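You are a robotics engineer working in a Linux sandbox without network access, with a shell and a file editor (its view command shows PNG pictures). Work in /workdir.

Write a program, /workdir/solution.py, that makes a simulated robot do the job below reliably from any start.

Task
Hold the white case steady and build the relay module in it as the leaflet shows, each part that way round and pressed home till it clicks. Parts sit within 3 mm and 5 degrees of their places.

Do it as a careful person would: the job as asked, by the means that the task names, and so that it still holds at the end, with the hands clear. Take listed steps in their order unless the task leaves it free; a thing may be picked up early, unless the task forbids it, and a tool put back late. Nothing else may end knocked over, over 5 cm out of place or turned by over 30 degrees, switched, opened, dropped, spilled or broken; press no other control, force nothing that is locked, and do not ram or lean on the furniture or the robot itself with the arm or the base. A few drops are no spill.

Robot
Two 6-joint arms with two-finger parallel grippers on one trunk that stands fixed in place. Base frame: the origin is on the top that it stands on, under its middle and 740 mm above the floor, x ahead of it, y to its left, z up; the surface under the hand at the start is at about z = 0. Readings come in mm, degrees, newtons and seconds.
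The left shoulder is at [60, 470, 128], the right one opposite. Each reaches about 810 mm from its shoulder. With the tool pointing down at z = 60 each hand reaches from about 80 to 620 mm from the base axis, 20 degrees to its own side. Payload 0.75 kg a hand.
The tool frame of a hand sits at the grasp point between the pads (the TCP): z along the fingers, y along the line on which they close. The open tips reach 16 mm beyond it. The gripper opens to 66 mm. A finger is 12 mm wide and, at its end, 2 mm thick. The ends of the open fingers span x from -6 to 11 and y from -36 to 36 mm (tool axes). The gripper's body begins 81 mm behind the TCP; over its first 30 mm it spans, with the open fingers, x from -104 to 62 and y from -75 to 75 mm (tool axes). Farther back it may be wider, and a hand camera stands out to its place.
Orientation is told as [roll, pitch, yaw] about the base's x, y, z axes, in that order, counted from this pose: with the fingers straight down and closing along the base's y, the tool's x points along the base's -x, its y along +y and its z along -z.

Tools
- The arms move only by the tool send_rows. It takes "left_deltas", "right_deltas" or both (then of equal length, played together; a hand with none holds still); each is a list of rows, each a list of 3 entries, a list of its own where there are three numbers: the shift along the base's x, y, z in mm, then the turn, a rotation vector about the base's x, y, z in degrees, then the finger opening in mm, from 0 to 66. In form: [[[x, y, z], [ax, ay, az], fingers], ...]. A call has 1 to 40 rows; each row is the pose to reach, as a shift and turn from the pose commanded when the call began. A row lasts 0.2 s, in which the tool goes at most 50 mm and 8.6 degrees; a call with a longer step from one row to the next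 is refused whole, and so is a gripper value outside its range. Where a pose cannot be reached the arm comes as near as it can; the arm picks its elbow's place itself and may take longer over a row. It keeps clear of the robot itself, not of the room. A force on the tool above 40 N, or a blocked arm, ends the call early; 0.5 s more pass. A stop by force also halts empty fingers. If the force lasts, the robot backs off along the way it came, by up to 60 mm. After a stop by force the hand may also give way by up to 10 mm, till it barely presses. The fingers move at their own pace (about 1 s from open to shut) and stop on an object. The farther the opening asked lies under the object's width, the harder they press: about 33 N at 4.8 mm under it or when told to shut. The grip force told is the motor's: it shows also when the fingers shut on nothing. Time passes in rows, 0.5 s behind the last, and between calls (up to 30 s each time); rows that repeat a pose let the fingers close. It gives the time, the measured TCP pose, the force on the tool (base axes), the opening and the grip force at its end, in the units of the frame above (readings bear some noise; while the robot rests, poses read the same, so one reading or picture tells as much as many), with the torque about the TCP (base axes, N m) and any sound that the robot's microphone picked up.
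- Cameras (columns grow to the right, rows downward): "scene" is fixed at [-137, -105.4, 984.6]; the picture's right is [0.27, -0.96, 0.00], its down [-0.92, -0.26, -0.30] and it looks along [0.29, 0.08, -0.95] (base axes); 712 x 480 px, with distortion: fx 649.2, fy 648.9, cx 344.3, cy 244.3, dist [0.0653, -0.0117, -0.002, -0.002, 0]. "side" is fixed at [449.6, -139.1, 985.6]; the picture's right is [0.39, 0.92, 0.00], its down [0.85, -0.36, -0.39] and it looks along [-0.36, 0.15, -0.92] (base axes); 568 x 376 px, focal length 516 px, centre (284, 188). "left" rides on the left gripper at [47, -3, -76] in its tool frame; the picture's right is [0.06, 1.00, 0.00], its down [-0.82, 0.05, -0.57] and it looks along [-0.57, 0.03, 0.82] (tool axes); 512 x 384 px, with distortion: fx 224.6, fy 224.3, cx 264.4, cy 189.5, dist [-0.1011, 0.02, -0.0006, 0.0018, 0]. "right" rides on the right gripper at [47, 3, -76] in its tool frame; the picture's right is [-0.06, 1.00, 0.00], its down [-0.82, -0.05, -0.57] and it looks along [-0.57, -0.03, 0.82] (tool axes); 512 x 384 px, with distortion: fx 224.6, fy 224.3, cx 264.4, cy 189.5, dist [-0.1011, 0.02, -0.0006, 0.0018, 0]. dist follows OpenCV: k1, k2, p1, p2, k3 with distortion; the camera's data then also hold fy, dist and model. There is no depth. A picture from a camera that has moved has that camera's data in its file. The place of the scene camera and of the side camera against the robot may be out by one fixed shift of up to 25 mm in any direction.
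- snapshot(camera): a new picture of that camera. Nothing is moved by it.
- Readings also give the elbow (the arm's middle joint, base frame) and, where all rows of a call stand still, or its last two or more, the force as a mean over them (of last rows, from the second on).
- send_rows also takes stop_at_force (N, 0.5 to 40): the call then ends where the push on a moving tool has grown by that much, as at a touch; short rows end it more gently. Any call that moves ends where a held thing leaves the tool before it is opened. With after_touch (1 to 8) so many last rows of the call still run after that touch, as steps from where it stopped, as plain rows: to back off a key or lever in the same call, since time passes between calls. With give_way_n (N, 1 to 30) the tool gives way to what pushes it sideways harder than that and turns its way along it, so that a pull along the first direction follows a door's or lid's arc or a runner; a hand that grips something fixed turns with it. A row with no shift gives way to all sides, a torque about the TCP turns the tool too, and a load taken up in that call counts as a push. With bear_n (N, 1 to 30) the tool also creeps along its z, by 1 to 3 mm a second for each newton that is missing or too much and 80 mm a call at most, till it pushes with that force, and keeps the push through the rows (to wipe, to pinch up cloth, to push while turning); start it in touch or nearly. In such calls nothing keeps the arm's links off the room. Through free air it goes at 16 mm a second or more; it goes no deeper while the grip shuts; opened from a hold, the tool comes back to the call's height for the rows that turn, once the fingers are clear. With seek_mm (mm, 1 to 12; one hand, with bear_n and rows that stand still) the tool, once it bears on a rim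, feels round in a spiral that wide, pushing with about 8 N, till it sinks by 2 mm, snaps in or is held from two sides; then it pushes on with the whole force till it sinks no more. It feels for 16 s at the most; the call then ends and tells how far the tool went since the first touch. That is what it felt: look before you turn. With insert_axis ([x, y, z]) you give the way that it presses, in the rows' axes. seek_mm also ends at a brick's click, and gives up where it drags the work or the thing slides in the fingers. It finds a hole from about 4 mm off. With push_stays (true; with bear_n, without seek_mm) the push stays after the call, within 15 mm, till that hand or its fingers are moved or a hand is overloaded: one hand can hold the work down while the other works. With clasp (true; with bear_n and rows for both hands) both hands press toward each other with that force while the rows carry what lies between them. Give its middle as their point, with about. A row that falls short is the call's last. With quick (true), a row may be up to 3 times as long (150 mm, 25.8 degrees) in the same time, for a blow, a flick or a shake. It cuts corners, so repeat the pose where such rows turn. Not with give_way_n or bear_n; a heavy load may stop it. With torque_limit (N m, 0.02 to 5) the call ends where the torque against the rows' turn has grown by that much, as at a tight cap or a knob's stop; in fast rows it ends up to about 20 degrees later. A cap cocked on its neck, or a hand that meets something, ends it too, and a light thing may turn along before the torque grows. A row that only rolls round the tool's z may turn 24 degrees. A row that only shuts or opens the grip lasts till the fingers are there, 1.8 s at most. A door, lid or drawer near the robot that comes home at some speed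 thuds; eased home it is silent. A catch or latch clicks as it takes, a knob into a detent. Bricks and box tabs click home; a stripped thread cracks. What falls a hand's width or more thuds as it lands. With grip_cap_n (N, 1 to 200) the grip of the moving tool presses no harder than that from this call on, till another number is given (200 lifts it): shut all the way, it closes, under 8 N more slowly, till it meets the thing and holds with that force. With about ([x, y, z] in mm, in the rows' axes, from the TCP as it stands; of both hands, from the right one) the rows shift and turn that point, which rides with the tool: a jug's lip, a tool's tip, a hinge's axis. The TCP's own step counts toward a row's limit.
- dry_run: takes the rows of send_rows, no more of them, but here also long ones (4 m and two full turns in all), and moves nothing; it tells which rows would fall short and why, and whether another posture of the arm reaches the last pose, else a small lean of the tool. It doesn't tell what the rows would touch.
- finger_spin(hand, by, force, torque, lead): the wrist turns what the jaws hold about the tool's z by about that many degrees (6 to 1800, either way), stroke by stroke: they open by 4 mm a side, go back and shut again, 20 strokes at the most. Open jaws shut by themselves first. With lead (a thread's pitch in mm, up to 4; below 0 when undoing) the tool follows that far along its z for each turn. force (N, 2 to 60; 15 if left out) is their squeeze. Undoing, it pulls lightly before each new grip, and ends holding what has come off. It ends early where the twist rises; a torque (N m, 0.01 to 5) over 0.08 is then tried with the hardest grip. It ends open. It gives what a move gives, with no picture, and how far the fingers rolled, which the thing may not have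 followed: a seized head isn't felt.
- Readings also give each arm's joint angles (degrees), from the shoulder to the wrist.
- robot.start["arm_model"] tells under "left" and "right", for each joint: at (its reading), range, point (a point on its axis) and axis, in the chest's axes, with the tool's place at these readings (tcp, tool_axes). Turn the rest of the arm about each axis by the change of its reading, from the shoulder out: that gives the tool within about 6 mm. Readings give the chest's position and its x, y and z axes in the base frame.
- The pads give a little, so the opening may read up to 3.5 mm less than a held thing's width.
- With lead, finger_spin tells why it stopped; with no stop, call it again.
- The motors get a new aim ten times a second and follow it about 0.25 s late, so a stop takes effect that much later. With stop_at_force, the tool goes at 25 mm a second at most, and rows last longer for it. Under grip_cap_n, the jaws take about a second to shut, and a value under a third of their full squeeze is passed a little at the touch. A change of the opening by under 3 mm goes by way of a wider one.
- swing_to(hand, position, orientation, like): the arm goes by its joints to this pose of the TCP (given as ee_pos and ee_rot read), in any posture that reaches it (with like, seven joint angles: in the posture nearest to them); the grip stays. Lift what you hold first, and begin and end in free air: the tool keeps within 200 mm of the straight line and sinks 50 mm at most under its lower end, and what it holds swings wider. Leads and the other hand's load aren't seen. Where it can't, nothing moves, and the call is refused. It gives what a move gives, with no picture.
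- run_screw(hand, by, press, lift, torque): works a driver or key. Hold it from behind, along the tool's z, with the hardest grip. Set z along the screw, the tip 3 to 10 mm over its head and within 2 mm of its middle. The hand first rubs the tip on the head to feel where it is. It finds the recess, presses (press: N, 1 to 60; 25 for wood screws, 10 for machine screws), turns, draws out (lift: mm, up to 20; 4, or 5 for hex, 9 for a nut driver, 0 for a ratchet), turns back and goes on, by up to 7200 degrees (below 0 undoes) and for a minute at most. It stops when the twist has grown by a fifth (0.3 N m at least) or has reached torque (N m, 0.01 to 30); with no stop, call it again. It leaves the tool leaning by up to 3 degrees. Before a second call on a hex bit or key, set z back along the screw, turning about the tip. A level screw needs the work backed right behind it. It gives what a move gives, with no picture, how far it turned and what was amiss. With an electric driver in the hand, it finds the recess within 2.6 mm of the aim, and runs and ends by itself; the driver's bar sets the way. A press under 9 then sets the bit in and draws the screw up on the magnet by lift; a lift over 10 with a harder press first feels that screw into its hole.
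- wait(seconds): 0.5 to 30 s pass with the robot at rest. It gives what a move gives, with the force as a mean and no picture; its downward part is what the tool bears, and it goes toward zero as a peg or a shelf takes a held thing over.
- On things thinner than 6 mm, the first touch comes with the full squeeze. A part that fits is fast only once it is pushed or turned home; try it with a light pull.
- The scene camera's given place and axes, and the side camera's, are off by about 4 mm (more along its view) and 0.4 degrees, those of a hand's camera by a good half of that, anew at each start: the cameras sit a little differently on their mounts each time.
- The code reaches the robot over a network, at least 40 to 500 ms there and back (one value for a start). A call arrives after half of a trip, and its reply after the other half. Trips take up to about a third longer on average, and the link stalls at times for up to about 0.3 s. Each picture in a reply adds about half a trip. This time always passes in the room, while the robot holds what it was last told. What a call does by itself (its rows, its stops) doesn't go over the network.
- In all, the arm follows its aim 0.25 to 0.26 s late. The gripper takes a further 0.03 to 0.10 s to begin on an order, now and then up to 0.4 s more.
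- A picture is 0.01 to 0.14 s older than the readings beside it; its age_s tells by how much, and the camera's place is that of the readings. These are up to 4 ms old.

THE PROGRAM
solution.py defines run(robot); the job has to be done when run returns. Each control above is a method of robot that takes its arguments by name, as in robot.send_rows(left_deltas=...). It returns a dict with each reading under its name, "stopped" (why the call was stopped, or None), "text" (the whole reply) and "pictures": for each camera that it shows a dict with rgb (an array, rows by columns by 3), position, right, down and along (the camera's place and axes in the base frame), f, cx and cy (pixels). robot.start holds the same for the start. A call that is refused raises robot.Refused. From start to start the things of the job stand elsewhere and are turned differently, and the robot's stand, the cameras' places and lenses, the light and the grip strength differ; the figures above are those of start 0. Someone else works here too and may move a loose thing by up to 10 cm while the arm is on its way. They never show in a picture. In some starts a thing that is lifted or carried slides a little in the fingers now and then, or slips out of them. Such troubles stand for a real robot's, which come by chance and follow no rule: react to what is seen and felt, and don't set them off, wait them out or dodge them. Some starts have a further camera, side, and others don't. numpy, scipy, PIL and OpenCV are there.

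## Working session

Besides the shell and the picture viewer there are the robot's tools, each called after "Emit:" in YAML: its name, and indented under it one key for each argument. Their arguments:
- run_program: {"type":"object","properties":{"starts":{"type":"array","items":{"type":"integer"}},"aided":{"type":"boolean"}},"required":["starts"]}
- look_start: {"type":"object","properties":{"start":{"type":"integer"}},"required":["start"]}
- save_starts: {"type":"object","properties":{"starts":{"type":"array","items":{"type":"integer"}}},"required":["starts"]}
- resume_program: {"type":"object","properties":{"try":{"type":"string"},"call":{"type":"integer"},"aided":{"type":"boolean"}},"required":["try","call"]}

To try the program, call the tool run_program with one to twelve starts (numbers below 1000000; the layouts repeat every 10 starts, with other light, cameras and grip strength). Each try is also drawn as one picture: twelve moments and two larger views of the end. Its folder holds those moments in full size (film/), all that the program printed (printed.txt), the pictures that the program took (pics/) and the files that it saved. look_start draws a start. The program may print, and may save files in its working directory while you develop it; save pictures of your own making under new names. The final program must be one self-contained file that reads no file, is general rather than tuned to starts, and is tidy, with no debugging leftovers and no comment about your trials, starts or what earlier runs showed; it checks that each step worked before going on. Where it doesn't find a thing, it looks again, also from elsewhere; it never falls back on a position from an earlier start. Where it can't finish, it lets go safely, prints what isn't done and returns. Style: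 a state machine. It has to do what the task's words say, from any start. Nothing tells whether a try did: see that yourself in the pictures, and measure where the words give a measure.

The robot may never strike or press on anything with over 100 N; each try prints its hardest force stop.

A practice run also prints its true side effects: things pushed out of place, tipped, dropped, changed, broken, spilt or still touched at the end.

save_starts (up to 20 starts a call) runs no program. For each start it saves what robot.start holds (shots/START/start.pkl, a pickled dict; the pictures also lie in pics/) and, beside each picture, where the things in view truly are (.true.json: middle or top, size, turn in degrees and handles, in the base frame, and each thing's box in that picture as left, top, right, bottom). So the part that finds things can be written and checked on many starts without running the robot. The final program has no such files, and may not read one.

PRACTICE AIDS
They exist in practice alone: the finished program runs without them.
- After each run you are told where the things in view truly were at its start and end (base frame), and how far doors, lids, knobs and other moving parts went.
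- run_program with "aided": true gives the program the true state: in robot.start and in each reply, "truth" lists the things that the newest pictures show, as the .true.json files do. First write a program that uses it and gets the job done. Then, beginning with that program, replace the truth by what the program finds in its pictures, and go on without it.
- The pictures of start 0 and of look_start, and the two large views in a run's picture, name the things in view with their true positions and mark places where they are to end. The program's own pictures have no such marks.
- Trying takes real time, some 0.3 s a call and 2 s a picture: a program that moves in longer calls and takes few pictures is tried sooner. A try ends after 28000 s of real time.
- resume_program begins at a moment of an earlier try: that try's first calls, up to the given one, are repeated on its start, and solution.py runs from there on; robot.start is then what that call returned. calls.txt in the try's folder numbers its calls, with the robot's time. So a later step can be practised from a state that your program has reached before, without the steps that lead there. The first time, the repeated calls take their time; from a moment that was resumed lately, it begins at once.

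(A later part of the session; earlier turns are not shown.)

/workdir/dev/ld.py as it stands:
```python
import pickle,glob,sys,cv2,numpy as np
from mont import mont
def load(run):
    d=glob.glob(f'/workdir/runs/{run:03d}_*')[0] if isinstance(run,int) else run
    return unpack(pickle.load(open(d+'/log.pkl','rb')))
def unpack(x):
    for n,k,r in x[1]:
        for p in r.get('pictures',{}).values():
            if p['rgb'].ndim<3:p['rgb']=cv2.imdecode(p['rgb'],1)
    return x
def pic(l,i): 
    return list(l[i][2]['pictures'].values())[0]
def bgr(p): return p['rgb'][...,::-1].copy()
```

```bash
cd /workdir; cat src/d_view.py src/d_wsearch.py; cat dev/dims.py dev/dims.json dev/models.py dev/c_models.py
```

```text
# ----------------------------------------------------------------------------
# Seeing: fitting a model's edges to a picture gives its pose in the camera.
# ----------------------------------------------------------------------------


class View:
    """One picture with its lens. All model poses in it are in the camera's frame."""

    def __init__(self, picture):
        self.rgb = np.asarray(picture['rgb'], np.float32)
        self.smooth = cv2.GaussianBlur(self.rgb, (0, 0), 0.7)
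        self.size = np.array(self.rgb.shape[1::-1])
        self.focal = np.array([picture['f'], picture.get('fy', picture['f'])])
        self.centre = np.array([picture['cx'], picture['cy']]) - PIXEL_ORIGIN
        self.dist = np.array(picture.get('dist', np.zeros(5)), float)
        axes = np.array([picture['right'], picture['down'], picture['along']], float).T
        self.given = shift(*picture['position'])
        self.given[:3, :3] = Rotation.from_matrix(axes).as_matrix()
        self.eye, self.fingers, self.colours = None, [], None

    @property
    def pose(self):
        return self.eye.pose() if self.eye else self.given

    def project(self, points):
        depth = np.maximum(points[..., 2], 1.0)
        x, y = points[..., 0] / depth, points[..., 1] / depth
        k1, k2, p1, p2, k3 = self.dist[:5]
        r2 = np.minimum(x * x + y * y, 4.0)
        gain = 1 + r2 * (k1 + r2 * (k2 + r2 * k3))
        u = x * gain + 2 * p1 * x * y + p2 * (r2 + 2 * x * x)
        v = y * gain + 2 * p2 * x * y + p1 * (r2 + 2 * y * y)
        return np.stack([u, v], axis=-1) * self.focal + self.centre

    def inside(self, pixels, margin=2):
        return ((pixels > margin) & (pixels < self.size - 1 - margin)).all(axis=-1)

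    def sample(self, pixels):
        flat = pixels.reshape(len(pixels), -1, 2).astype(np.float32)
        found = cv2.remap(self.smooth, flat[..., 0], flat[..., 1], cv2.INTER_LINEAR,
                          borderMode=cv2.BORDER_REPLICATE)
        return found.reshape(*pixels.shape[:-1], 3)


def unit(vectors):
    return vectors / np.maximum(np.linalg.norm(vectors, axis=-1, keepdims=True), 1e-9)


class Edges:
    """The lengths of edge that a group of bodies should show, and the contrast across each."""

    def __init__(self, view, group, pose, others, up):
        bodies = [(shape, pose @ place) for shape, place in group] + list(others)
        points = np.concatenate([apply(place, shape.points) for shape, place in group])
        halves = np.concatenate([shape.halves @ place[:3, :3].T for shape, place in group])
        seen, half = apply(pose, points), halves @ pose[:3, :3].T
        span = view.project(seen + half) - view.project(seen - half)
        keep = np.flatnonzero(view.inside(view.project(seen), 4) & (seen[:, 2] > 20)
                              & (np.linalg.norm(span, axis=1) > 1.5))
        distance = np.linalg.norm(seen[keep], axis=1)
        keep = keep[cast(bodies + view.fingers, np.zeros(3), unit(seen[keep]))[0] > distance - 0.6]
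        rays, across = unit(seen[keep]), unit(np.cross(seen[keep], half[keep]))
        rays = np.r_[rays + across * 1.3 / view.focal[0], rays - across * 1.3 / view.focal[0]]
        depth, colour, normal = cast(bodies + view.fingers, np.zeros(3), rays)
        level = np.where(normal.any(axis=1), np.abs(normal @ up), 1.0)
        shade = np.log(PALETTE[colour] * (SIDE_SHADE + (1 - SIDE_SHADE) * level)[:, None] + 15)
        n = len(keep)
        contrast = shade[:n] - shade[n:]
        same = colour[:n] == colour[n:]
        height = (rays * normal).sum(axis=1) * np.minimum(depth, 1e4)
        flat = same & ((normal[:n] * normal[n:]).sum(axis=1) > 0.9) & (np.abs(height[:n] - height[n:]) < 2)
        own = NAMES.index('finger') in group[0][0].colours
        at_finger = (colour[:n] == NAMES.index('finger')) | (colour[n:] == NAMES.index('finger'))
        good = ~flat & (~same if own else ~at_finger)
        self.index = keep[good]
        self.points, self.halves = points[self.index], halves[self.index]
        self.across = across[good] @ pose[:3, :3]
        shiny = colour == NAMES.index('silver')
        self.contrast, self.same = contrast[good], (same | shiny[:n] | shiny[n:])[good]
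        self.length = np.linalg.norm(span[self.index], axis=1)

    def measure(self, view, pose, reach):
        """Samples the picture across each length: how much each offset looks like that edge."""
        seen, half = apply(pose, self.points), self.halves @ pose[:3, :3].T
        self.pixels = view.project(seen)
        span = (view.project(seen + half) - view.project(seen - half)) / 2
        self.normals = unit(span)[:, ::-1] * [1, -1]
        towards = view.project(seen + 0.1 * self.across @ pose[:3, :3].T) - self.pixels
        self.normals *= np.sign((towards * self.normals).sum(axis=1))[:, None]
        offsets, taps = np.arange(-reach - 2, reach + 3), np.linspace(-0.75, 0.75, 5)
        grid = (self.pixels[:, None, None] + self.normals[:, None, None] * offsets[:, None, None]
                + span[:, None, None] * taps[:, None])
        profile = view.sample(grid).mean(axis=2)
        rise = profile[:, 2:] - profile[:, :-2]
        relative = rise / ((profile[:, 2:] + profile[:, :-2]) / 2 + 25)
        brightness = self.contrast.mean(axis=1)
        hue = self.contrast - brightness[:, None]
        sure = np.where(self.same, 0.0, np.clip(np.abs(brightness) / 0.5, 0, 1))
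        light = relative.mean(axis=2) * np.where(brightness < 0, -1, 1)[:, None]
        wrong_way = np.where(self.same, 0.7, 0.6 - 1.1 * sure)[:, None]
        tint = (relative * unit(hue)[:, None]).sum(axis=2)
        tinted = np.clip(np.linalg.norm(hue, axis=1) / 0.3, 0, 1)[:, None]
        response = (np.where(light > 0, light, -light * wrong_way) * (1 - 0.6 * tinted * (1 - sure[:, None]))
                    + 1.5 * tinted * tint)
        peak = (response[:, 1:-1] > response[:, :-2]) & (response[:, 1:-1] >= response[:, 2:])
        self.strength = np.clip((response[:, 1:-1] - 0.02) / 0.12, 0, 1)
        self.strength *= view.inside(grid[:, 2:-2, 2], 1)
        rival = cv2.dilate(response.astype(np.float32), np.ones((1, 9), np.uint8))[:, 1:-1]
        self.peaks = self.strength * peak * np.clip(response[:, 1:-1] / np.maximum(rival, 1e-6), 0, 1)
        steep = np.linalg.norm(rise, axis=2)
        self.spots = offsets[2:-2] + summit(response)
        near = np.abs(summit(steep, 1.5))
        self.spots = np.where(near < 1.3, offsets[2:-2] + summit(steep, 1.5), self.spots)
        self.reach = reach

    def offsets(self, view, pose):
        return ((view.project(apply(pose, self.points)) - self.pixels) * self.normals).sum(axis=1)

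    def slopes(self, view, pose, pivot):
        """Change of each offset with a twist of the group about a frame of its own."""
        base = self.offsets(view, pose)
        nudged = [pose @ pivot @ from_twist(0.01 * axis) @ inverse(pivot) for axis in np.eye(6)]
        return base, np.stack([self.offsets(view, p) - base for p in nudged], axis=1) / 0.01

    def match(self, offsets, blur):
        """For each length, the residual to the edges found near it, and a weight."""
        gaps = self.spots - offsets[:, None]
        odds = self.peaks * np.exp(-0.5 * (gaps / blur) ** 2)
        total = odds.sum(axis=1)
        return (odds * gaps).sum(axis=1) / (total + 1e-9), total / (total + 0.25)


def summit(values, limit=0.5):
    """Sub-sample place of the top of a parabola through each three neighbours."""
    bend = 2 * values[:, 1:-1] - values[:, :-2] - values[:, 2:]
    place = 0.5 * (values[:, 2:] - values[:, :-2]) / np.maximum(bend, 1e-6)
    return np.where(bend > 0, np.clip(place, -limit, limit), limit)


class Fit:
    def __init__(self, pose, support=0.0, count=0, spread=None, edges=None):
        self.pose, self.support, self.count, self.edges = pose, support, count, edges
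        self.spread = np.full(6, np.inf) if spread is None else spread


def fit(view, group, guess, doubt, others=(), pivot=None, up=None, reach=10):
    """Refines the pose of a rigid group of bodies in the camera's frame.

    doubt: how far off the guess may be (mm and degrees, in the pivot's axes).
    """
    pivot = shift(*group[0][0].middle) if pivot is None else pivot
    up = guess[:3, 2] if up is None else up
    doubt, twist = np.array(doubt, float), np.zeros(6)

    def posed(values):
        return guess @ pivot @ from_twist(values) @ inverse(pivot)

    rounds = ((reach, (2.5, 1.8, 1.4)), (5, (1.4, 1.1, 0.9)), (3, (0.9, 0.8, 0.8)))
    for number, (span, blurs) in enumerate(rounds):
        if number < 2:
            edges = Edges(view, group, posed(twist), others, up)
            if len(edges.points) < 8:
                return Fit(guess)
            worth = np.clip(edges.length / 8, 0.3, 1) * np.where(edges.same, 0.5, 1)
        edges.measure(view, posed(twist), span)
        if number == 0 and reach > 4:
            twist = best_start(edges, edges.slopes(view, guess, pivot)[1], doubt, worth)
        for blur in blurs:
            offsets, slopes = edges.slopes(view, posed(twist), pivot)
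            residual, weight = edges.match(offsets, blur)
            weighted = slopes.T * (weight * worth / EDGE_NOISE ** 2)
            information = weighted @ slopes + np.diag(doubt ** -2.0)
            twist = twist + np.linalg.solve(information, weighted @ residual - twist / doubt ** 2)
    edges.residual, edges.weight = edges.match(edges.offsets(view, posed(twist)), 0.8)
    support = float((edges.weight * worth).sum() / worth.sum() / 0.8)
    spread = np.sqrt(np.diag(np.linalg.inv(information)))
    return Fit(posed(twist), support, len(worth), spread, edges)


def best_start(edges, slopes, doubt, worth):
    """The twist that lays most edges on the picture's, by sampling ever nearer the best ones."""
    random = np.random.default_rng(0)
    rows = np.arange(len(worth))[:, None]
    field = np.pad(edges.peaks, ((0, 0), (1, 1))).astype(np.float32)
    best, scale = np.zeros((1, 6)), 1.0
    for count, width in ((2500, 1.6), (900, 1.3), (500, 1.0)):
        trials = np.r_[best, best[random.integers(len(best), size=count)]
                       + random.normal(size=(count, 6)) * doubt * scale]
        soft = np.minimum(cv2.GaussianBlur(field, (9, 1), width) * 2.5 * width, 1) * worth[:, None]
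        soft[:, [0, -1]] = 0
        columns = np.clip(np.rint(slopes @ trials.T).astype(int) + edges.reach + 1, 0, field.shape[1] - 1)
        score = soft[rows, columns].sum(axis=0) / worth.sum() - 0.004 * ((trials / doubt) ** 2).sum(axis=1)
        best, scale = trials[np.argsort(-score)[:12]], scale * 0.35
    return best[0]


PIXEL_ORIGIN = 0.0
EDGE_NOISE = 1.0
# ----------------------------------------------------------------------------
# Searching: a model's colours are tried all over the table.
# ----------------------------------------------------------------------------

FAMILIES = (('table',), ('white', 'fins', 'hood', 'silver', 'label', 'screen'), ('socket', 'tray', 'black'),
            ('pcb', 'header', 'plug'), ('band', 'blue'), ('key', 'red'), ('orange',), ('yellow',))
FAMILY = np.array([next((k for k, names in enumerate(FAMILIES) if name in names), -1) for name in NAMES])


def soft(value, limit, width):
    return 0.5 + 0.5 * np.tanh((value - limit) / width)


class Colours:
    """How much each pixel of a view looks like each family of colours."""

    def __init__(self, view, covers, balls):
        self.view = view
        logs = np.log(cv2.GaussianBlur(view.rgb, (0, 0), 0.8) + 8)
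        red, green = logs[..., 0] - logs[..., 2], logs[..., 1] - logs[..., 2]
        table = (red > -0.7) & (red < -0.14) & (green > -0.33) & (green < -0.02) & (logs[..., 2] > 4.4)
        if table.mean() > 0.02:
            logs += np.log(PALETTE[0] + 8) - np.median(logs[table], axis=0)
        light = logs.mean(axis=2) - np.log(PALETTE[0] + 8).mean()
        warmth, verdure = logs[..., 0] - logs[..., 2], logs[..., 1] - logs[..., ::2].mean(axis=2)
        warm, blue = soft(warmth, 0.3, 0.15), soft(-warmth, 0.68, 0.14)
        green = soft(verdure, 0.2, 0.07) * (1 - warm)
        plain = (1 - warm) * (1 - blue) * (1 - green)
        dark, lit, cool = soft(-light, 0.45, 0.15), soft(light, -0.9, 0.15), soft(-warmth, 0.235, 0.05)
        yellow, red = soft(verdure / np.maximum(warmth, 0.3), 0.26, 0.08), soft(-verdure, 0.09, 0.06)
        bluish = soft(-warmth, 0.235 + 0.25 * np.clip(light, -0.4, 0), 0.05)
        self.maps = np.stack([plain * lit * bluish, plain * lit * (1 - cool), plain * dark, green, blue,
                              warm * red, warm * (1 - red) * (1 - yellow), warm * yellow], axis=2)
        self.maps[..., 5] = cv2.dilate(self.maps[..., 5], np.ones((5, 5), np.uint8))
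        glare = cv2.dilate(soft(view.smooth.min(axis=2), 240, 8), np.ones((5, 5), np.uint8))
        self.maps = np.maximum(self.maps, 0.5 * glare[..., None])
        self.maps[self.covered(view.fingers + covers, balls)] = -1

    def covered(self, bodies, balls):
        view = self.view
        columns, rows = np.meshgrid(*[np.arange(2, side, 4.0) for side in view.size])
        pixels = (np.c_[columns.ravel(), rows.ravel()] - view.centre) / view.focal
        flat = cv2.undistortPoints(pixels[:, None], np.eye(3), view.dist)[:, 0]
        hit = np.isfinite(cast(bodies, np.zeros(3), unit(np.c_[flat, np.ones(len(flat))]))[0])
        hit = cv2.dilate(hit.reshape(rows.shape).astype(np.uint8), np.ones((3, 3), np.uint8))
        hidden = cv2.resize(hit, tuple(view.size), interpolation=cv2.INTER_NEAREST)
        for centre, ball in zip(apply(inverse(view.pose), balls[:, :3]), balls):
            if centre[2] > max(60, 0.6 * norm(centre[:2])):
                radius = int((ball[3] + 8) * view.focal[0] / centre[2])
                cv2.circle(hidden, tuple(int(value) for value in view.project(centre)), radius, 1, -1)
        hidden = hidden > 0
        hidden[[0, -1]] = hidden[:, [0, -1]] = True
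        return hidden

    def scores(self, pattern, pose, shifts=np.zeros((1, 3)), doubt=0.07):
        """How well a pattern matches, for each shift of a pose in the camera's frame; doubt counts for what is hidden."""
        points, family, parts, shares = pattern
        spots = self.view.project(apply(pose, points) + shifts[:, None])
        spots = np.clip(spots + 0.5, 0, self.view.size - 1).astype(np.int32)
        values = self.maps[spots[..., 1], spots[..., 0], family]
        in_sight = (values >= 0).astype(np.float32) @ parts
        matches, weights = np.maximum(values, 0) @ parts / (in_sight + 1e-6), in_sight * shares
        share = weights.sum(axis=1)
        return np.exp(((np.log(matches + 0.04) * weights).sum(axis=1) - 0.07 - (doubt - 0.07) * (1 - share)) / (share + 0.06))


def pattern_of(group, eye, floor, count):
    """Points of a group, and of the table round its foot, as seen from eye.

    They fall into parts by colour and by side, and every part has to match.
    """
    outline = np.concatenate([apply(place, shape.points) for shape, place in group])
    feet = eye[:2] + (outline[:, :2] - eye[:2]) * (eye[2] - floor) / np.maximum(eye[2] - outline[:, 2:], 60)
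    low, high = np.maximum(feet.min(axis=0), -240), np.minimum(feet.max(axis=0), 240)
    spacing = np.sqrt(np.prod(np.maximum(high - low, 10)) / (8 * count))
    rim = int(np.clip(9 / spacing, 2, 9))
    xs, ys = np.meshgrid(*[np.arange(a - rim * spacing, b + rim * spacing, spacing) for a, b in zip(low, high)])
    ground = np.c_[xs.ravel(), ys.ravel(), np.full(xs.size, floor)]
    rays = unit(ground - eye)
    depth, colour, _ = cast(group, eye, rays)
    hit = np.isfinite(depth)
    points = np.where(hit[:, None], eye + rays * np.minimum(depth, 1e5)[:, None], ground)
    near = cv2.dilate(hit.reshape(xs.shape).astype(np.uint8), np.ones((2 * rim + 1,) * 2, np.uint8)).ravel() > 0
    near &= cKDTree(outline[outline[:, 2] < floor + 16]).query(points)[0] < np.where(hit, 80, 45)
    family, part = FAMILY[colour], 4 * FAMILY[colour]
    near &= family >= 0
    for large in np.flatnonzero(np.bincount(family[near], minlength=1) > 0.15 * near.sum()):
        own = points[near & (family == large), :2]
        x, y = ((points[:, :2] - own.mean(axis=0)) / (own.std(axis=0) + 1)).T
        part += (family == large) * (2 * (x > y) + (x > -y))
    kinds = np.unique(part[near])
    members = [np.flatnonzero(near & (part == kind)) for kind in kinds]
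    roots = np.sqrt(np.bincount(family[near]))
    shares = np.maximum(roots / roots.sum(), np.minimum(0.05 * roots, 0.13))[kinds // 4] / np.bincount(kinds // 4)[kinds // 4]
    shares /= shares.sum()
    random = np.random.default_rng(2)
    picks = [random.permutation(chosen)[:int(np.ceil(count * share))] for chosen, share in zip(members, shares)]
    parts = np.repeat(np.eye(len(picks), dtype=np.float32), [len(chosen) for chosen in picks], axis=0)
    picks = np.concatenate(picks)
    return points[picks], family[picks], parts / parts.sum(axis=0), shares


def grid_of(middle, reach, spacing):
    ticks = [np.arange(-(side // spacing), side // spacing + 1) * spacing for side in np.broadcast_to(reach, 2)]
    return np.array([[middle[0] + x, middle[1] + y, 0] for x in ticks[0] for y in ticks[1]])


def candidates(colours, group, base, middle, reach, yaws, count):
    """Likely poses of a group that lies like base, anywhere within reach of the middle."""
    view, camera, eye = colours.view, inverse(colours.view.pose), colours.view.pose[:3, 3]
    size = norm(group[0][0].high[:2] - group[0][0].low[:2])
    spacing = np.clip(size / 14, 4, 12)
    group = [(shape, base @ place) for shape, place in group]

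    def seen_at(spot, yaw, points):
        return pattern_of(group, apply(inverse(upright(*spot, yaw)), eye), 0, points)

    def swept(pattern, spots, yaw):
        return colours.scores(pattern, camera @ turn(z=yaw), spots @ camera[:3, :3].T, 0.6 if size < 80 else 0.07)

    spots = grid_of(middle, reach, spacing)
    spots = spots[view.inside(view.project(apply(camera, spots)), -60)]
    if not len(spots):
        return []
    scores = np.array([swept(seen_at(spots.mean(axis=0), yaw, 80), spots, yaw) for yaw in yaws])
    found = []
    for _ in range(count):
        row, column = np.unravel_index(scores.argmax(), scores.shape)
        spot, yaw = spots[column], yaws[row]
        scores[:, np.linalg.norm(spots - spot, axis=1) < max(size / 3, 18)] = 0
        for fineness in (2, 5):
            pattern, near = seen_at(spot, yaw, 240), grid_of(spot, 4.1 * spacing / fineness, spacing / fineness)
            turns = yaw + np.arange(-3, 4) * 8 / fineness
            local = np.array([swept(pattern, near, turned) for turned in turns])
            row, column = np.unravel_index(local.argmax(), local.shape)
            spot, yaw = near[column], turns[row]
        found.append((float(local.max()), upright(*spot, yaw) @ base))
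    return sorted(found, key=lambda pair: -pair[0])
D=dict(
 pcb_t=1.6,pcb_x=76.5,pcb_y=42.5,cham=11.,
 s_z=9.6,sl0=-72.5,sl1=-2.,sl_y=16.,rp0=-62.7,rpp=17.1,rp_w=4.85,rp_l=11.3,
 sr0=18.,sr1=71.5,sr_y=17.5,c_x=28.,c_w=5.9,c_l=13.3,r_x=47.3,r_w=2.6,r_l=14.,f_x=64.2,f_w=3.6,f_l=8.,p_z=3.,
 hs_x=7.5,hs_w=7.,hs_y=20.,hs_z=32.,hs_c=2.,fin=1.6,
 h_x0=-36.,h_x1=36.,h_w=13.5,h_y0=29.,h_y1=42.5,h_z=15.,hp_w=10.,hp_z0=4.,hp_z1=12.,hp_y=34.,
 case_x=80.,case_y=46.,in_x=77.,in_y=43.,ear_x=102.,ear_y=12.,floor=2.,rib_z=6.,rib_x=71.,rib_y=3.,led_y0=37.,led_y1=43.,led_x=77.,key=10.,hole_x=91.,hole_r=3.,
 hood_x=76.5,hood_y=28.,hood_z=48.,b0=-72.,b1=-55.5,v0=-45.,v1=-8.6,vy=0.,vp=4.,vw=.8,w0=20.8,w1=53.5,wy=10.,wz=42.,
 tray_x=100.,tray_y=52.,tray_z=12.,
 rel_w=6.35,rel_l=14.5,rel_h=32.,rel_f=7.,rel_fw=4.5,rel_fl=11.,
 con_w=8.,con_l=16.,con_h=29.,con_f=7.,con_fw=5.5,con_fl=13.,con_lw=5.5,con_ll=13.,
 rad_w=6.5,rad_l=16.,rad_h=33.,rad_f=7.,rad_fw=2.2,rad_fl=13.5,rad_lw=5.,rad_l0=-15.,rad_l1=4.,rad_d=10.,rad_r=3.,
 fus_w=6.,fus_l=11.,fus_h=28.,fus_f=7.,fus_fw=3.2,fus_fl=7.6,
 dis_x=26.,dis_y=19.,dis_h=19.,dis_f=7.,dis_fx=16.,dis_fy=9.5,sc_x=21.,sc_y0=-3.,sc_y1=15.,bt_x=14.,bt_y=-11.,bt_r=3.5,
 pl_w=11.,pl_h=13.,pl_b=-13.,pl_m=5.,pl_n=13.,pl_nw=9.5,pl_z0=2.5,pl_z1=10.5,pl_sy=-7.,pl_sp=5.,pl_sr=1.7,pl_hw=1.6,pl_h0=3.5,pl_h1=8.,
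 gap=66.,f_y0=0.,fa_x=7.5,fa_z=16.,fb_x=-4.,fb_z=14.,f_t=2.,fc_x=-22.,fc_y=4.,fd_x=21.,fd_y=4.,fe_x=21.,fe_y=38.,
 b_z=8.,so_z=12.4,ho_z=9.6,di_x=36.,di_y=0.,di_z=50.6,pg_y=47.3,pg_z=16.2,
 t_r0=-72.,t_rp=48.,t_ry=30.,t_my=-30.,t_rad=-75.,t_con=-31.,t_fus=7.,t_dis=67.,t_z=5.,
)
{"pcb_t": 1.6, "pcb_x": 76.5, "pcb_y": 42.5, "cham": 12.024, "s_z": 10.181, "sl0": -72.233, "sl1": -1.658, "sl_y": 15.961, "rp0": -63, "rpp": 17, "rp_w": 4.5, "rp_l": 10.8, "sr0": 16.375, "sr1": 71.049, "sr_y": 17.999, "c_x": 27, "c_w": 5.539, "c_l": 12.963, "r_x": 46, "r_w": 2.627, "r_l": 14.1, "f_x": 63, "f_w": 3.397, "f_l": 8.082, "p_z": 1.7, "hs_x": 5.9, "hs_w": 6.954, "hs_y": 19.959, "hs_z": 31.67, "hs_c": 2.053, "fin": 1.182, "h_x0": -36, "h_x1": 36, "h_w": 12.9, "h_y0": 28.594, "h_y1": 42.537, "h_z": 20.47, "hp_w": 10.191, "hp_z0": 11.374, "hp_z1": 17.962, "hp_y": 34.0, "case_x": 80.0, "case_y": 46.0, "in_x": 77.0, "in_y": 42.495, "ear_x": 102.0, "ear_y": 11.955, "floor": 2.518, "rib_z": 7.375, "rib_x": 70.173, "rib_y": 2.835, "led_y0": 37.225, "led_y1": 42.5, "led_x": 77.444, "key": 10.878, "hole_x": 91.045, "hole_r": 2.901, "hood_x": 76.5, "hood_y": 28.0, "hood_z": 48.0, "b0": -72.156, "b1": -55.908, "v0": -45.794, "v1": -9.484, "vy": 0.065, "vp": 4.027, "vw": 0.947, "w0": 19.8, "w1": 52.532, "wy": 9.658, "wz": 40.069, "tray_x": 100, "tray_y": 55, "tray_z": 12, "rel_w": 6.25, "rel_l": 14.4, "rel_h": 31.5, "rel_f": 7.0, "rel_fw": 4.1, "rel_fl": 10.4, "con_w": 7.9, "con_l": 15.9, "con_h": 28.5, "con_f": 7.0, "con_fw": 5.5, "con_fl": 13.0, "con_lw": 6, "con_ll": 14, "rad_w": 5.924, "rad_l": 15.755, "rad_h": 31.5, "rad_f": 7.0, "rad_fw": 2.2, "rad_fl": 13.5, "rad_lw": 5.632, "rad_l0": -14.852, "rad_l1": 4.79, "rad_d": 10.311, "rad_r": 2.955, "fus_w": 5.971, "fus_l": 10.946, "fus_h": 27.5, "fus_f":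 7.0, "fus_fw": 3.2, "fus_fl": 7.6, "dis_x": 25.58, "dis_y": 18.987, "dis_h": 19.051, "dis_f": 7.0, "dis_fx": 16.0, "dis_fy": 9.5, "sc_x": 20.987, "sc_y0": -3.172, "sc_y1": 15.005, "bt_x": 13.967, "bt_y": -11.03, "bt_r": 3.504, "pl_w": 11.0, "pl_h": 12.76, "pl_b": -12.935, "pl_m": 4.796, "pl_n": 12.875, "pl_nw": 9.625, "pl_z0": 2.973, "pl_z1": 9.838, "pl_sy": -6.308, "pl_sp": 5.136, "pl_sr": 1.869, "pl_hw": 1.6, "pl_h0": 3.5, "pl_h1": 8.0, "gap": 66.0, "f_y0": 0, "fa_x": 8.424, "fa_z": 15.754, "fb_x": -1.795, "fb_z": 16.212, "f_t": 0.9, "fc_x": -25.44, "fc_y": 6.316, "fd_x": 21.0, "fd_y": 4.0, "fe_x": 21.557, "fe_y": 31.592, "t_r0": -71.2, "t_rp": 48, "t_ry": 30, "t_my": -30, "t_rad": -75, "t_con": -31, "t_fus": 7, "t_dis": 67, "t_z": 5.0, "so_z": 12.7}def pocket_block(x0,x1,hy,z0,z1,zf,pockets,colour,floor=None):
    out=[];x=x0
    for cx,w,l in pockets:
        out+=[box(x,cx-w,-hy,hy,z0,z1,colour),box(cx-w,cx+w,l,hy,z0,z1,colour),box(cx-w,cx+w,-hy,-l,z0,z1,colour),box(cx-w,cx+w,-l,l,0.1,zf,floor or colour)];x=cx+w
    return out+[box(x,x1,-hy,hy,z0,z1,colour)]
def pieces(name,D):
    class d:pass
    d.__dict__;d=type('d',(),D)
    if name=='board':
        X,Y,c,t=d.pcb_x,d.pcb_y,d.cham,d.pcb_t
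        P=[prism([(-X,-Y),(X,-Y),(X,Y),(-X+c,Y),(-X,Y-c)],0,t,'pcb')]
        P+=pocket_block(d.sl0,d.sl1,d.sl_y,t,d.s_z,d.p_z,[(d.rp0+k*d.rpp,d.rp_w,d.rp_l) for k in range(4)],'socket')
        P+=pocket_block(d.sr0,d.sr1,d.sr_y,t,d.s_z,d.p_z,[(d.c_x,d.c_w,d.c_l),(d.r_x,d.r_w,d.r_l),(d.f_x,d.f_w,d.f_l)],'socket')
        P+=[box(d.hs_x-d.hs_c,d.hs_x+d.hs_c,-d.hs_y,d.hs_y,t,d.hs_z,'fins')]
        for y in np.linspace(-d.hs_y+d.fin/2,d.hs_y-d.fin/2,8):P+=[box(d.hs_x-d.hs_w,d.hs_x+d.hs_w,y-d.fin/2,y+d.fin/2,t,d.hs_z,'fins')]
        for x in (d.h_x0,d.h_x1):
            for s in (-1,1):
                P+=[box(x-d.h_w,x+d.h_w,s*d.h_y0,s*d.hp_y,t,d.h_z,'header'),
                    box(x-d.h_w,x+d.h_w,s*d.hp_y,s*d.h_y1,d.hp_z1,d.h_z,'header'),box(x-d.h_w,x+d.h_w,s*d.hp_y,s*d.h_y1,t,d.hp_z0,'header'),
                    box(x-d.h_w,x-d.hp_w,s*d.hp_y,s*d.h_y1,d.hp_z0,d.hp_z1,'header'),box(x+d.h_w,x+d.hp_w,s*d.hp_y,s*d.h_y1,d.hp_z0,d.hp_z1,'header')]
        return P
    if name=='case':
        X,Y,x,y=d.case_x,d.case_y,d.in_x,d.in_y
        P=[box(-x,x,-y,y,0,d.floor,'white'),box(-d.rib_x,d.rib_x,-d.rib_y,d.rib_y,d.floor,d.rib_z,'white')]
        for s in(-1,1):
            P+=[box(-X,X,s*y,s*Y,0,14,'white'),box(s*x,s*X,-y,y,0,14,'white'),box(s*X,s*d.ear_x,-d.ear_y,d.ear_y,0,14,'white'),dot(s*d.hole_x,0,d.hole_r,14,'hole'),box(-d.led_x,d.led_x,s*d.led_y0,s*d.led_y1,d.floor,d.rib_z,'white')]
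        return P+[prism([(-x,y),(-x,y-d.key),(-x+d.key,y)],d.floor,14,'key')]
    if name=='hood':
        X,Y,Z=d.hood_x,d.hood_y,d.hood_z
        P=pocket_block(-X,X,Y,0,Z,d.wz,[((d.w0+d.w1)/2,(d.w1-d.w0)/2,d.wy)],'hood')
        return P+[patch(d.b0,d.b1,-Y+.1,Y-.1,Z,'band')]+[patch(d.v0,d.v1,d.vy+k*d.vp-d.vw,d.vy+k*d.vp+d.vw,Z,'ink') for k in range(6)]
    if name[:3]=='tip':return pieces('fingers',{**D,'gap':float(name[3:])})[::2]
    if name=='roots':return pieces('fingers',D)[1::2]
    if name=='fingers':
        P=[]
        for s in(-1,1):
            g=d.gap/2+d.f_y0
            R=lambda r:[(x,s*(g+y),z) for x,y,z in r]
            P+=[loft(R([(d.fa_x,0,d.fa_z),(d.fb_x,0,d.fb_z),(d.fb_x,d.f_t,d.fb_z),(d.fa_x,d.f_t,d.fa_z)]),R([(d.fd_x,d.fd_y,-52),(d.fc_x,d.fc_y,-52),(-15,d.fe_y,-52),(d.fe_x,d.fe_y,-52)]),'finger')]
            P+=[loft(*[R([(x,y,z) for x,z in[(-25,-50),(18,-40),(27,-48),(29,-60),(20,-80),(-25,-80)]]) for y in(6,45)],'finger')]
        return P
    if name=='leaflet':return [loft([(-210,-96,0),(210,-96,0),(210,45,265),(-210,45,265)],[(-210,-94,0),(210,-94,0),(210,47,265),(-210,47,265)],'white')]
    if name=='tray':return [box(-d.tray_x,d.tray_x,-d.tray_y,d.tray_y,0,d.tray_z,'tray')]
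    def part(k,c):
        g=lambda n:D[k+'_'+n]
        return [box(-g('w'),g('w'),-g('l'),g('l'),g('f'),g('h'),c),box(-g('fw'),g('fw'),-g('fl'),g('fl'),0,g('f'),'black')]
    if name in('orange','blue'):return part('rel',name)
    if name=='fuse':return part('fus','yellow')
    if name=='converter':return part('con','silver')+[patch(-d.con_lw,d.con_lw,-d.con_ll,d.con_ll,d.con_h,'label')]
    if name=='radio':return part('rad','red')+[patch(-d.rad_lw,d.rad_lw,d.rad_l0,d.rad_l1,d.rad_h,'label'),dot(0,d.rad_d,d.rad_r,d.rad_h+.5,'gold')]
    if name=='display':
        return [box(-d.dis_x,d.dis_x,-d.dis_y,d.dis_y,d.dis_f,d.dis_h,'black'),box(-d.dis_fx,d.dis_fx,-d.dis_fy,d.dis_fy,0,d.dis_f,'black'),patch(-d.sc_x,d.sc_x,d.sc_y0,d.sc_y1,d.dis_h,'screen')]+[dot(k*d.bt_x,d.bt_y,d.bt_r,d.dis_h+.5,'label') for k in(-1,0,1)]
    if name=='plug':
        return [box(-d.pl_w,d.pl_w,d.pl_b,d.pl_m,0,d.pl_h,'plug'),box(-d.pl_nw,d.pl_nw,d.pl_m,d.pl_n,d.pl_z0,d.pl_z1,'plug')]+[dot(k*d.pl_sp,d.pl_sy,d.pl_sr,d.pl_h,'screw') for k in(-1.5,-.5,.5,1.5)]+[box(k*d.pl_sp-d.pl_hw,k*d.pl_sp+d.pl_hw,d.pl_b-.05,d.pl_b,d.pl_h0,d.pl_h1,'hole') for k in(-1.5,-.5,.5,1.5)]
def layout(name,D):
    d=type('d',(),D)
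    if name=='kit':
        return [('tray',shift())]+[(c,shift(d.t_r0+k*d.t_rp,d.t_ry,d.t_z)) for k,c in enumerate(('orange','blue','blue','orange'))]+[(n,shift(x,d.t_my,d.t_z)) for n,x in(('radio',d.t_rad),('converter',d.t_con),('fuse',d.t_fus),('display',d.t_dis))]
    if name[:4]=='unit':
        seq=[('orange',-63),('blue',-46),('blue',-29),('orange',-12),('converter',27),('fuse',63),('radio',46)]
        L=[('case',shift()),('board',shift(z=d.b_z))]+[(n,shift(x,0,d.so_z)) for n,x in seq]+[('hood',shift(z=d.ho_z)),('display',shift(d.di_x,d.di_y,d.di_z))]
        L+=[('plug',upright(x,s*d.pg_y,d.pg_z,90+90*s)) for s in(-1,1) for x in(-36,36)]
        return L[:int(name[4:])+1]
    return [(name,shift())]
SHAPES={k:Shape(pieces(k,D),5 if k in('board','case','hood','tray') else 3.5) for k in 'case board hood tray orange blue converter radio fuse display plug leaflet'.split()}
def finger_shapes(gap):
    P=pieces('fingers',{**D,'gap':gap});return Shape(P[::2]),Shape(P[1::2])
```

```bash
cd /workdir; ls runs | tail -12; cat dev/sh.py dev/replay.py dev/prs.py dev/seat.py dev/ed.py; grep -n -v "^   " runs/040_start53/trace.txt | tail -60 | cut -c1-220
```

```text
039_start43
039_start46
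040_start50
040_start51
040_start52
040_start53
040_start54
040_start55
040_start56
040_start57
040_start58
040_start59
"""python sh.py run call... : overlays of the fits made in those pictures"""
from ld import *
import os
def sh(run,calls,sc=1.5,cols=3,crop=None,lines=True,out='a',gamma=.75):
    d=sorted(glob.glob(f'/workdir/runs/{run}*'))[0];s,l=load(d);N=pickle.load(open(d+'/notes.pkl','rb'));ims=[]
    for c in calls:
        o=cv2.resize((255*(bgr(pic(l,c-1))/255)**gamma).astype(np.uint8),None,fx=sc,fy=sc,interpolation=cv2.INTER_CUBIC)
        for n in N:
            if n.get('call')==c-1 and lines:
                for p,q,w in zip(n['a'].astype(float),n['b'].astype(float),n['w']):cv2.line(o,tuple(np.round(((p+.5)*sc-.5)*16).astype(int)),tuple(np.round(((q+.5)*sc-.5)*16).astype(int)),(0,255,255) if w>.45 else (0,0,255),1,cv2.LINE_AA,4)
        if crop:o=o[int(crop[1]*sc):int(crop[3]*sc),int(crop[0]*sc):int(crop[2]*sc)]
        ims.append(o)
    cv2.imwrite(f'/workdir/v/{out}.png',mont(ims,cols,1,calls))
if __name__=='__main__':
    kw=dict(a.split('=') for a in sys.argv[2:] if '=' in a)
    sh(sys.argv[1],[int(a) for a in sys.argv[2:] if '=' not in a],**{k:eval(v) for k,v in kw.items()})
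"""offline: job+view at a snapshot call of a run"""
import pickle,glob,json,time,sys
exec(open('/tmp/lib.py').read())
from mont import mont
from ld import load
class Fake:
    def __init__(s,start):s.start=start;s.Refused=Exception;s.log=[];s.notes=[];s.base=0;s.t0=time.time()
def logof(run):return load(sorted(glob.glob(f'/workdir/runs/{run}*'))[0])
def at(run,call,ck):
    global REC
    s,l=logof(run);REC=r=Fake(s);job=restore(*ck)
    for n,k,rep in l[:call]:
        if 'left_ee_pos' in rep:
            for a in job.arms.values():a.read(rep)
    if l[call-1][0]!='snapshot':return job,None
    r.snapshot=lambda camera:l[call-1][2]
    cam=l[call-1][1]['camera']
    if cam in HANDS:return job,job.look(job.arms[cam])
    v=job.snapshot(cam);v.eye=Eye(job.chart,cam,v.given);return job,v
def draw(view,fits,sc=1.5,gamma=.75):
    o=cv2.resize((255*(view.rgb[...,::-1]/255)**gamma).astype(np.uint8),None,fx=sc,fy=sc,interpolation=cv2.INTER_CUBIC)
    for f in fits:
        e=f.edges
        if e is None:continue
        a=view.project(apply(f.pose,e.points-e.halves*.5));b=view.project(apply(f.pose,e.points+e.halves*.5))
        for p,q,w in zip(a,b,e.weight):cv2.line(o,tuple(np.round(((p+.5)*sc-.5)*16).astype(int)),tuple(np.round(((q+.5)*sc-.5)*16).astype(int)),(0,255,255) if w>.45 else (0,0,255),1,cv2.LINE_AA,4)
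    return o
import sys,re,glob
import numpy as np
rows={}
for d in sorted(glob.glob(f'/workdir/runs/{sys.argv[1]}*')):
    cur=None
    for l in open(d+'/trace.txt'):
        m=re.match(r'CK (\d+) \(\d+\) (\w+) (.*) \d+s',l)
        if m:
            cur=[] if m[2]=='PRESS' else None
            if cur is not None:rows.setdefault(m[3],[]).append((d[-2:]+'@'+m[1],cur));last=None
        elif cur is not None:
            m=re.match(r'  offset (\d+) (\S+) \[(.*?)\] \[(.*?)\] F \[(.*?)\]',l)
            if m and m[1]!=last:
                last=m[1];a=np.array(m[3].split(),float);F=np.array(m[5].split(),float)
                cur.append(f"{m[2]}({a[0]:.1f},{a[1]+a[2]:.1f})"+(f"F{F[2]:.0f}" if 'plug' not in list(rows)[-1] else ''))
            m=re.search(r"! (\d+) .*heard: ([^']*)",l)
            if m:cur.append(('SEEK' if 'first touch' in l else '')+m[2].upper()+'@'+m[1])
for k,v in rows.items():
    if len(sys.argv)>2 and not re.search(sys.argv[2],k):continue
    print(k)
    for n,c in v:print('  ',n,' '.join(c))
exec(open('replay.py').read())
import re
VERBOSE=0
REC=Fake(pickle.load(open('/workdir/shots/0/start.pkl','rb')))
rows={}
for d in sorted(glob.glob(f'/workdir/runs/{sys.argv[1]}*')):
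    for l in open(d+'/trace.txt'):
        m=re.match(r'CK (\d+) \(\d+\) RELEASE (.*) \d+s',l)
        if m:
            job=restore(d.split('/')[-1],int(m[1]));g,a,t=job.offset(job.step,job.part);arm=job.part.host
            side=inverse(job.case.pose(arm))[:3,:3]
            rows.setdefault(m[2],[]).append((d[-2:],g,*a,*t,desc(job.plan.take.grasp)))
for k,v in rows.items():
    A=np.array([x[1:8] for x in v]);print(f'{k:18s} mean',A.mean(0),'sd',A.std(0))
    if len(sys.argv)>2 and re.search(sys.argv[2],k):
        for x in v:print('    ',x[0],np.array(x[1:8]),x[8])
def sub(p,*pairs):
    p='/workdir/'+p;s=open(p).read()
    for a,b in pairs:
        assert s.count(a)>=1,(p,a);s=s.replace(a,b)
    open(p,'w').write(s)
662:  ! 610 ['heard: snap']
663:CK 613 (613) CHOOSE front right plug 1507s
664:  plan 12 take 15 plug 2 y90p-12 hold 13 y180p-54 x (89.3, 0)
665:CK 613 (613) HOLD front right plug 1507s
668:CK 623 (623) PICK front right plug 1527s
673:CK 634 (634) ALIGN front right plug 1576s
680:  offset 638 15.7 [0.  0.  0.5] [-0.4  0.   0.3] F [ 0.4 -2.1  2.5] case [199.3  49.3   1.4] -106.1 [-0.9 -1.9  3.9]
683:  offset 642 11.1 [ 0.7  0.  -0.2] [-0.5 -0.   0.1] F [ 0.8 -7.5 -1.6] case [199.3  50.    0.5] -106.2 [-0.4 -1.9  3.6]
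686:  offset 644 10.8 [0. 0. 0.] [-0.1  0.1  0.1] F [ 0.2 -4.2  0.3] case [199.8  49.8   0.4] -106.2 [-0.5 -3.7  4. ]
687:CK 644 (644) PRESS front right plug 1618s
688:  offset 644 10.8 [0. 0. 0.] [-0.1  0.1  0.1] F [ 0.2 -4.2  0.3] case [199.8  49.8   0.4] -106.2 [-0.5 -3.7  4. ]
691:  offset 646 7.2 [-0.6  0.   0.1] [-0.4  0.2 -0.1] F [-2.8  9.   0.2] case [199.6  49.9   0.7] -106.2 [-0.2 -2.6  3.7]
694:  offset 648 6.9 [-0.3  0.  -0.1] [-0.5 -0.1 -0.1] F [-7.1  2.6  0.4] case [199.8  49.6   0.7] -106.0 [ 7.4 -2.9 -1.1]
697:  offset 650 4.6 [-0.4  0.  -1.1] [ 0.   0.1 -0.3] F [-8.8  9.2 -0.5] case [200.  50.   1.] -106.0 [ 8.8 -3.   0. ]
698:  ! 651 ['heard: snap']
701:  offset 652 0.3 [-0.9  0.  -1.3] [-0.   0.1  0.8] F [-12.8   9.   -0.1] case [199.9  50.3   1.1] -107.0 [10.7 -3.1  1.5]
704:CK 654 (654) RELEASE front right plug 1650s
707:CK 657 (657) CHOOSE front right plug 1659s
708:  ! 658 ['every row is in reach']
709:  ! 659 ['every row is in reach']
710:CK 659 (659) RELAY back right plug 1662s
719:CK 683 (683) CHOOSE back right plug 1732s
720:  plan 10 take 13 plug 3 y90p-24 hold 13 y180p-54 x (89.3, 0)
721:CK 683 (683) HOLD back right plug 1732s
724:CK 692 (692) PICK back right plug 1748s
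729:CK 703 (703) ALIGN back right plug 1807s
735:  offset 708 15.3 [1.1 0.  9. ] [ 1.1 -0.9 -0.4] F [ 2.2 -3.3  4. ] case [200.8  51.5   0.5] -106.6 [-0.3 -2.5  3.2]
738:  offset 712 12.4 [ 1.   0.  -0.4] [ 0.3 -0.2  0.2] F [ 10.2 -16.3   0. ] case [200.3  51.8  -0.5] -106.4 [ 1.  -2.2  2.7]
741:  offset 714 11.6 [ 0.5  0.  -0.2] [ 0.5 -0.   0.2] F [  8.7 -15.4  -1.3] case [200.3  52.   -0.4] -106.4 [-0.2 -1.8  3. ]
742:CK 714 (714) PRESS back right plug 1879s
743:  offset 714 11.6 [ 0.5  0.  -0.2] [ 0.5 -0.   0.2] F [  8.7 -15.4  -1.3] case [200.3  52.   -0.4] -106.4 [-0.2 -1.8  3. ]
746:  offset 716 6.7 [-1.5  0.  -1.6] [0.5 0.  0.4] F [  9.5 -15.9  -2.4] case [200.3  51.8   0. ] -106.4 [ 0.4 -1.2  0.3]
749:  offset 718 5.3 [-1.1  0.  -1.5] [0.5 0.  0.2] F [ 9.4 -7.6 -6. ] case [200.4  52.2   0.5] -106.5 [-6.6  1.1 -0.2]
752:  offset 720 4.6 [ 0.2  0.  -1.1] [ 0.4  0.1 -0.8] F [ 9.2 -0.3 -6. ] case [200.   53.8   1. ] -105.7 [-8.6  1.8 -1. ]
753:  ! 721 ['heard: snap']
756:  offset 722 -0.9 [-0.1  0.  -1.5] [-0.1  0.2 -0.5] F [ 20.2 -18.   -2.5] case [200.7  53.    0.7] -105.6 [-10.4   5.7  -2. ]
759:CK 724 (724) RELEASE back right plug 1911s
762:CK 727 (727) CHOOSE back right plug 1922s
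763:CHOOSE: there is no room to put the back left plug in
764:CK 727 (727) RECOVER back left plug 1922s
765:CK 731 (731) CHOOSE back left plug 1937s
766:CHOOSE: there is no room to put the back left plug in
767:CK 731 (731) RECOVER back left plug 1937s
768:CK 734 (734) CHOOSE back left plug 1946s
769:CHOOSE: there is no room to put the back left plug in
770:CK 734 (734) RECOVER back left plug 1946s
771:CK 737 (737) CHOOSE back left plug 1954s
772:CHOOSE: there is no room to put the back left plug in
773:CK 737 (737) RECOVER back left plug 1954s
774:CK 740 (740) CHOOSE back left plug 1961s
775:CHOOSE: there is no room to put the back left plug in
776:CK 740 (740) RECOVER back left plug 1962s
777:CK 743 (743) CHOOSE back left plug 1970s
778:CHOOSE: there is no room to put the back left plug in
779:CK 743 (743) RECOVER back left plug 1970s
780:CK 746 (746) CHOOSE back left plug 1978s
781:CK 746 (746) FINISH back left plug 1978s
782: chart [ 0.2  0.3 -0.2  1.7 -3.3 -3.   0.4  0.5 -0.1 -3.2 -0.4  2.9] [-15.7  -0.5   2.4] [('tray', 250, -231, -69), ('case', 200, 51, -107), ('leaflet', 498, 89, -93), ('plug 4', 119, -375, 81)]
783:Not done: back left plug
784:real 2005s cpu 102s
```

```bash
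cd /workdir; grep -n -E "^(CK|[A-Z_]+:)|plan |! " runs/040_start53/trace.txt | sed -n '/hood/,$p' | cut -c1-200 | sed -n 1,95p | awk 'NR>20'
```

```text
428:CK 355 (355) PRESS display 993s
432:  ! 358 ['heard: pop']
433:  ! 359 ['the right tool went since the first touch: [-1.1, -0.6, -0.1]', 'heard: snap', 'stopped in row 3 (right hand): it sank and bears again, or is held from two sides; the commanded pose is n
435:CK 359 (359) RELEASE display 1012s
438:CK 363 (363) CHOOSE display 1021s
439:  ! 364 ['every row is in reach']
440:  ! 365 ['every row is in reach']
441:  ! 366 ['every row is in reach']
442:  ! 367 ['every row is in reach']
443:  ! 368 ['every row is in reach']
444:  ! 369 ["right hand would fall short: row 1 (row 1: the arm would meet the robot's body; short by 43.0 mm and 30.0 degrees; another posture of the arm reaches the last pose)"]
445:  ! 370 ['every row is in reach']
446:  ! 371 ['every row is in reach']
447:  ! 372 ['every row is in reach']
448:  ! 373 ['every row is in reach']
449:  ! 374 ['every row is in reach']
450:  ! 375 ['every row is in reach']
451:  plan 10 take 11 plug 1 y-90p24 hold 16 y0p-45 x (-89.3, 0)
452:CK 375 (375) HOLD front left plug 1027s
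457:CK 391 (391) PICK front left plug 1059s
464:CK 402 (402) ALIGN front left plug 1090s
475:CK 410 (410) PRESS front left plug 1127s
486:  ! 417 ['heard: snap']
492:CK 420 (420) RELEASE front left plug 1152s
495:CK 423 (423) CHOOSE front left plug 1159s
496:  plan 11 take 11 plug 1 y-90p24 hold 16 y0p-45 x (-89.3, 0)
497:CK 423 (423) HOLD front left plug 1159s
502:CK 437 (437) PICK front left plug 1193s
507:CK 445 (445) PRESS front left plug 1222s
529:CK 459 (459) RELEASE front left plug 1260s
532:CK 463 (463) CHOOSE front left plug 1269s
533:  ! 464 ['left hand would fall short: row 1 (row 1: the arm would meet the other arm; short by 122.0 mm and 85.0 degrees; no clear posture reaches the last pose from here)']
534:  ! 465 ['left hand would fall short: row 1 (row 1: the arm would meet the other arm; short by 81.0 mm and 31.0 degrees; no clear posture reaches the last pose from here)']
535:  ! 466 ['left hand would fall short: row 1 (row 1: the arm would meet the other arm; short by 120.0 mm and 82.0 degrees; no clear posture reaches the last pose from here)']
536:  ! 467 ['left hand would fall short: row 1 (row 1: the arm would meet the other arm; short by 88.0 mm and 36.0 degrees; no clear posture reaches the last pose from here)']
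537:  ! 468 ["left hand would fall short: row 1 (row 1: the arm can't take that pose from this posture; short by 128.0 mm and 88.0 degrees; no clear posture reaches the last pose from here)"]
538:  ! 469 ["left hand would fall short: row 1 (row 1: the arm can't take that pose from this posture; short by 128.0 mm and 88.0 degrees; no clear posture reaches the last pose from here)"]
539:  ! 470 ['left hand would fall short: row 1 (row 1: the arm would meet the other arm; short by 72.0 mm and 27.0 degrees; no clear posture reaches the last pose from here; it does with the tool tur
540:  ! 471 ['left hand would fall short: row 1 (row 1: the arm would meet the other arm; short by 119.0 mm and 85.0 degrees; no clear posture reaches the last pose from here)']
541:CK 471 (471) MAKE_ROOM front right plug 1281s
547:CK 491 (491) CHOOSE front right plug 1346s
548:  ! 492 ['every row is in reach']
549:  ! 493 ['every row is in reach']
550:  ! 494 ['every row is in reach']
551:  ! 495 ['every row is in reach']
552:  ! 496 ['every row is in reach']
553:  ! 497 ['every row is in reach']
554:  ! 498 ['every row is in reach']
555:  ! 499 ['every row is in reach']
556:  ! 500 ['every row is in reach']
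557:  ! 501 ['every row is in reach']
558:  ! 502 ["right hand would fall short: row 1 (row 1: the arm would meet the robot's body; short by 5.0 mm and 0.0 degrees; no clear posture reaches the last pose from here; it does with the tool t
559:  ! 503 ['every row is in reach']
560:  ! 504 ["right hand would fall short: row 1 (row 1: the arm would meet the robot's body; short by 7.0 mm and 3.0 degrees; no clear posture reaches the last pose from here; it does with the tool t
561:  ! 505 ['every row is in reach']
562:  ! 506 ['every row is in reach']
563:  ! 507 ['every row is in reach']
564:  ! 508 ['every row is in reach']
565:  ! 509 ['every row is in reach']
566:  ! 510 ["right hand would fall short: row 1 (row 1: the arm would meet the robot's body; short by 9.0 mm and 1.0 degrees; no clear posture reaches the last pose from here; it does with the tool t
567:  ! 511 ['every row is in reach']
568:  ! 512 ['every row is in reach']
569:  ! 513 ['every row is in reach']
570:  ! 514 ['every row is in reach']
571:  ! 515 ['every row is in reach']
572:  ! 516 ['every row is in reach']
573:  ! 517 ['every row is in reach']
574:  ! 518 ['every row is in reach']
575:  ! 519 ['every row is in reach']
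576:  ! 520 ['every row is in reach']
577:  ! 521 ['every row is in reach']
578:  ! 522 ['every row is in reach']
579:  ! 523 ['every row is in reach']
580:CK 523 (523) RELAY front right plug 1355s
587:RELAY: the plug 4 is not where it was
```

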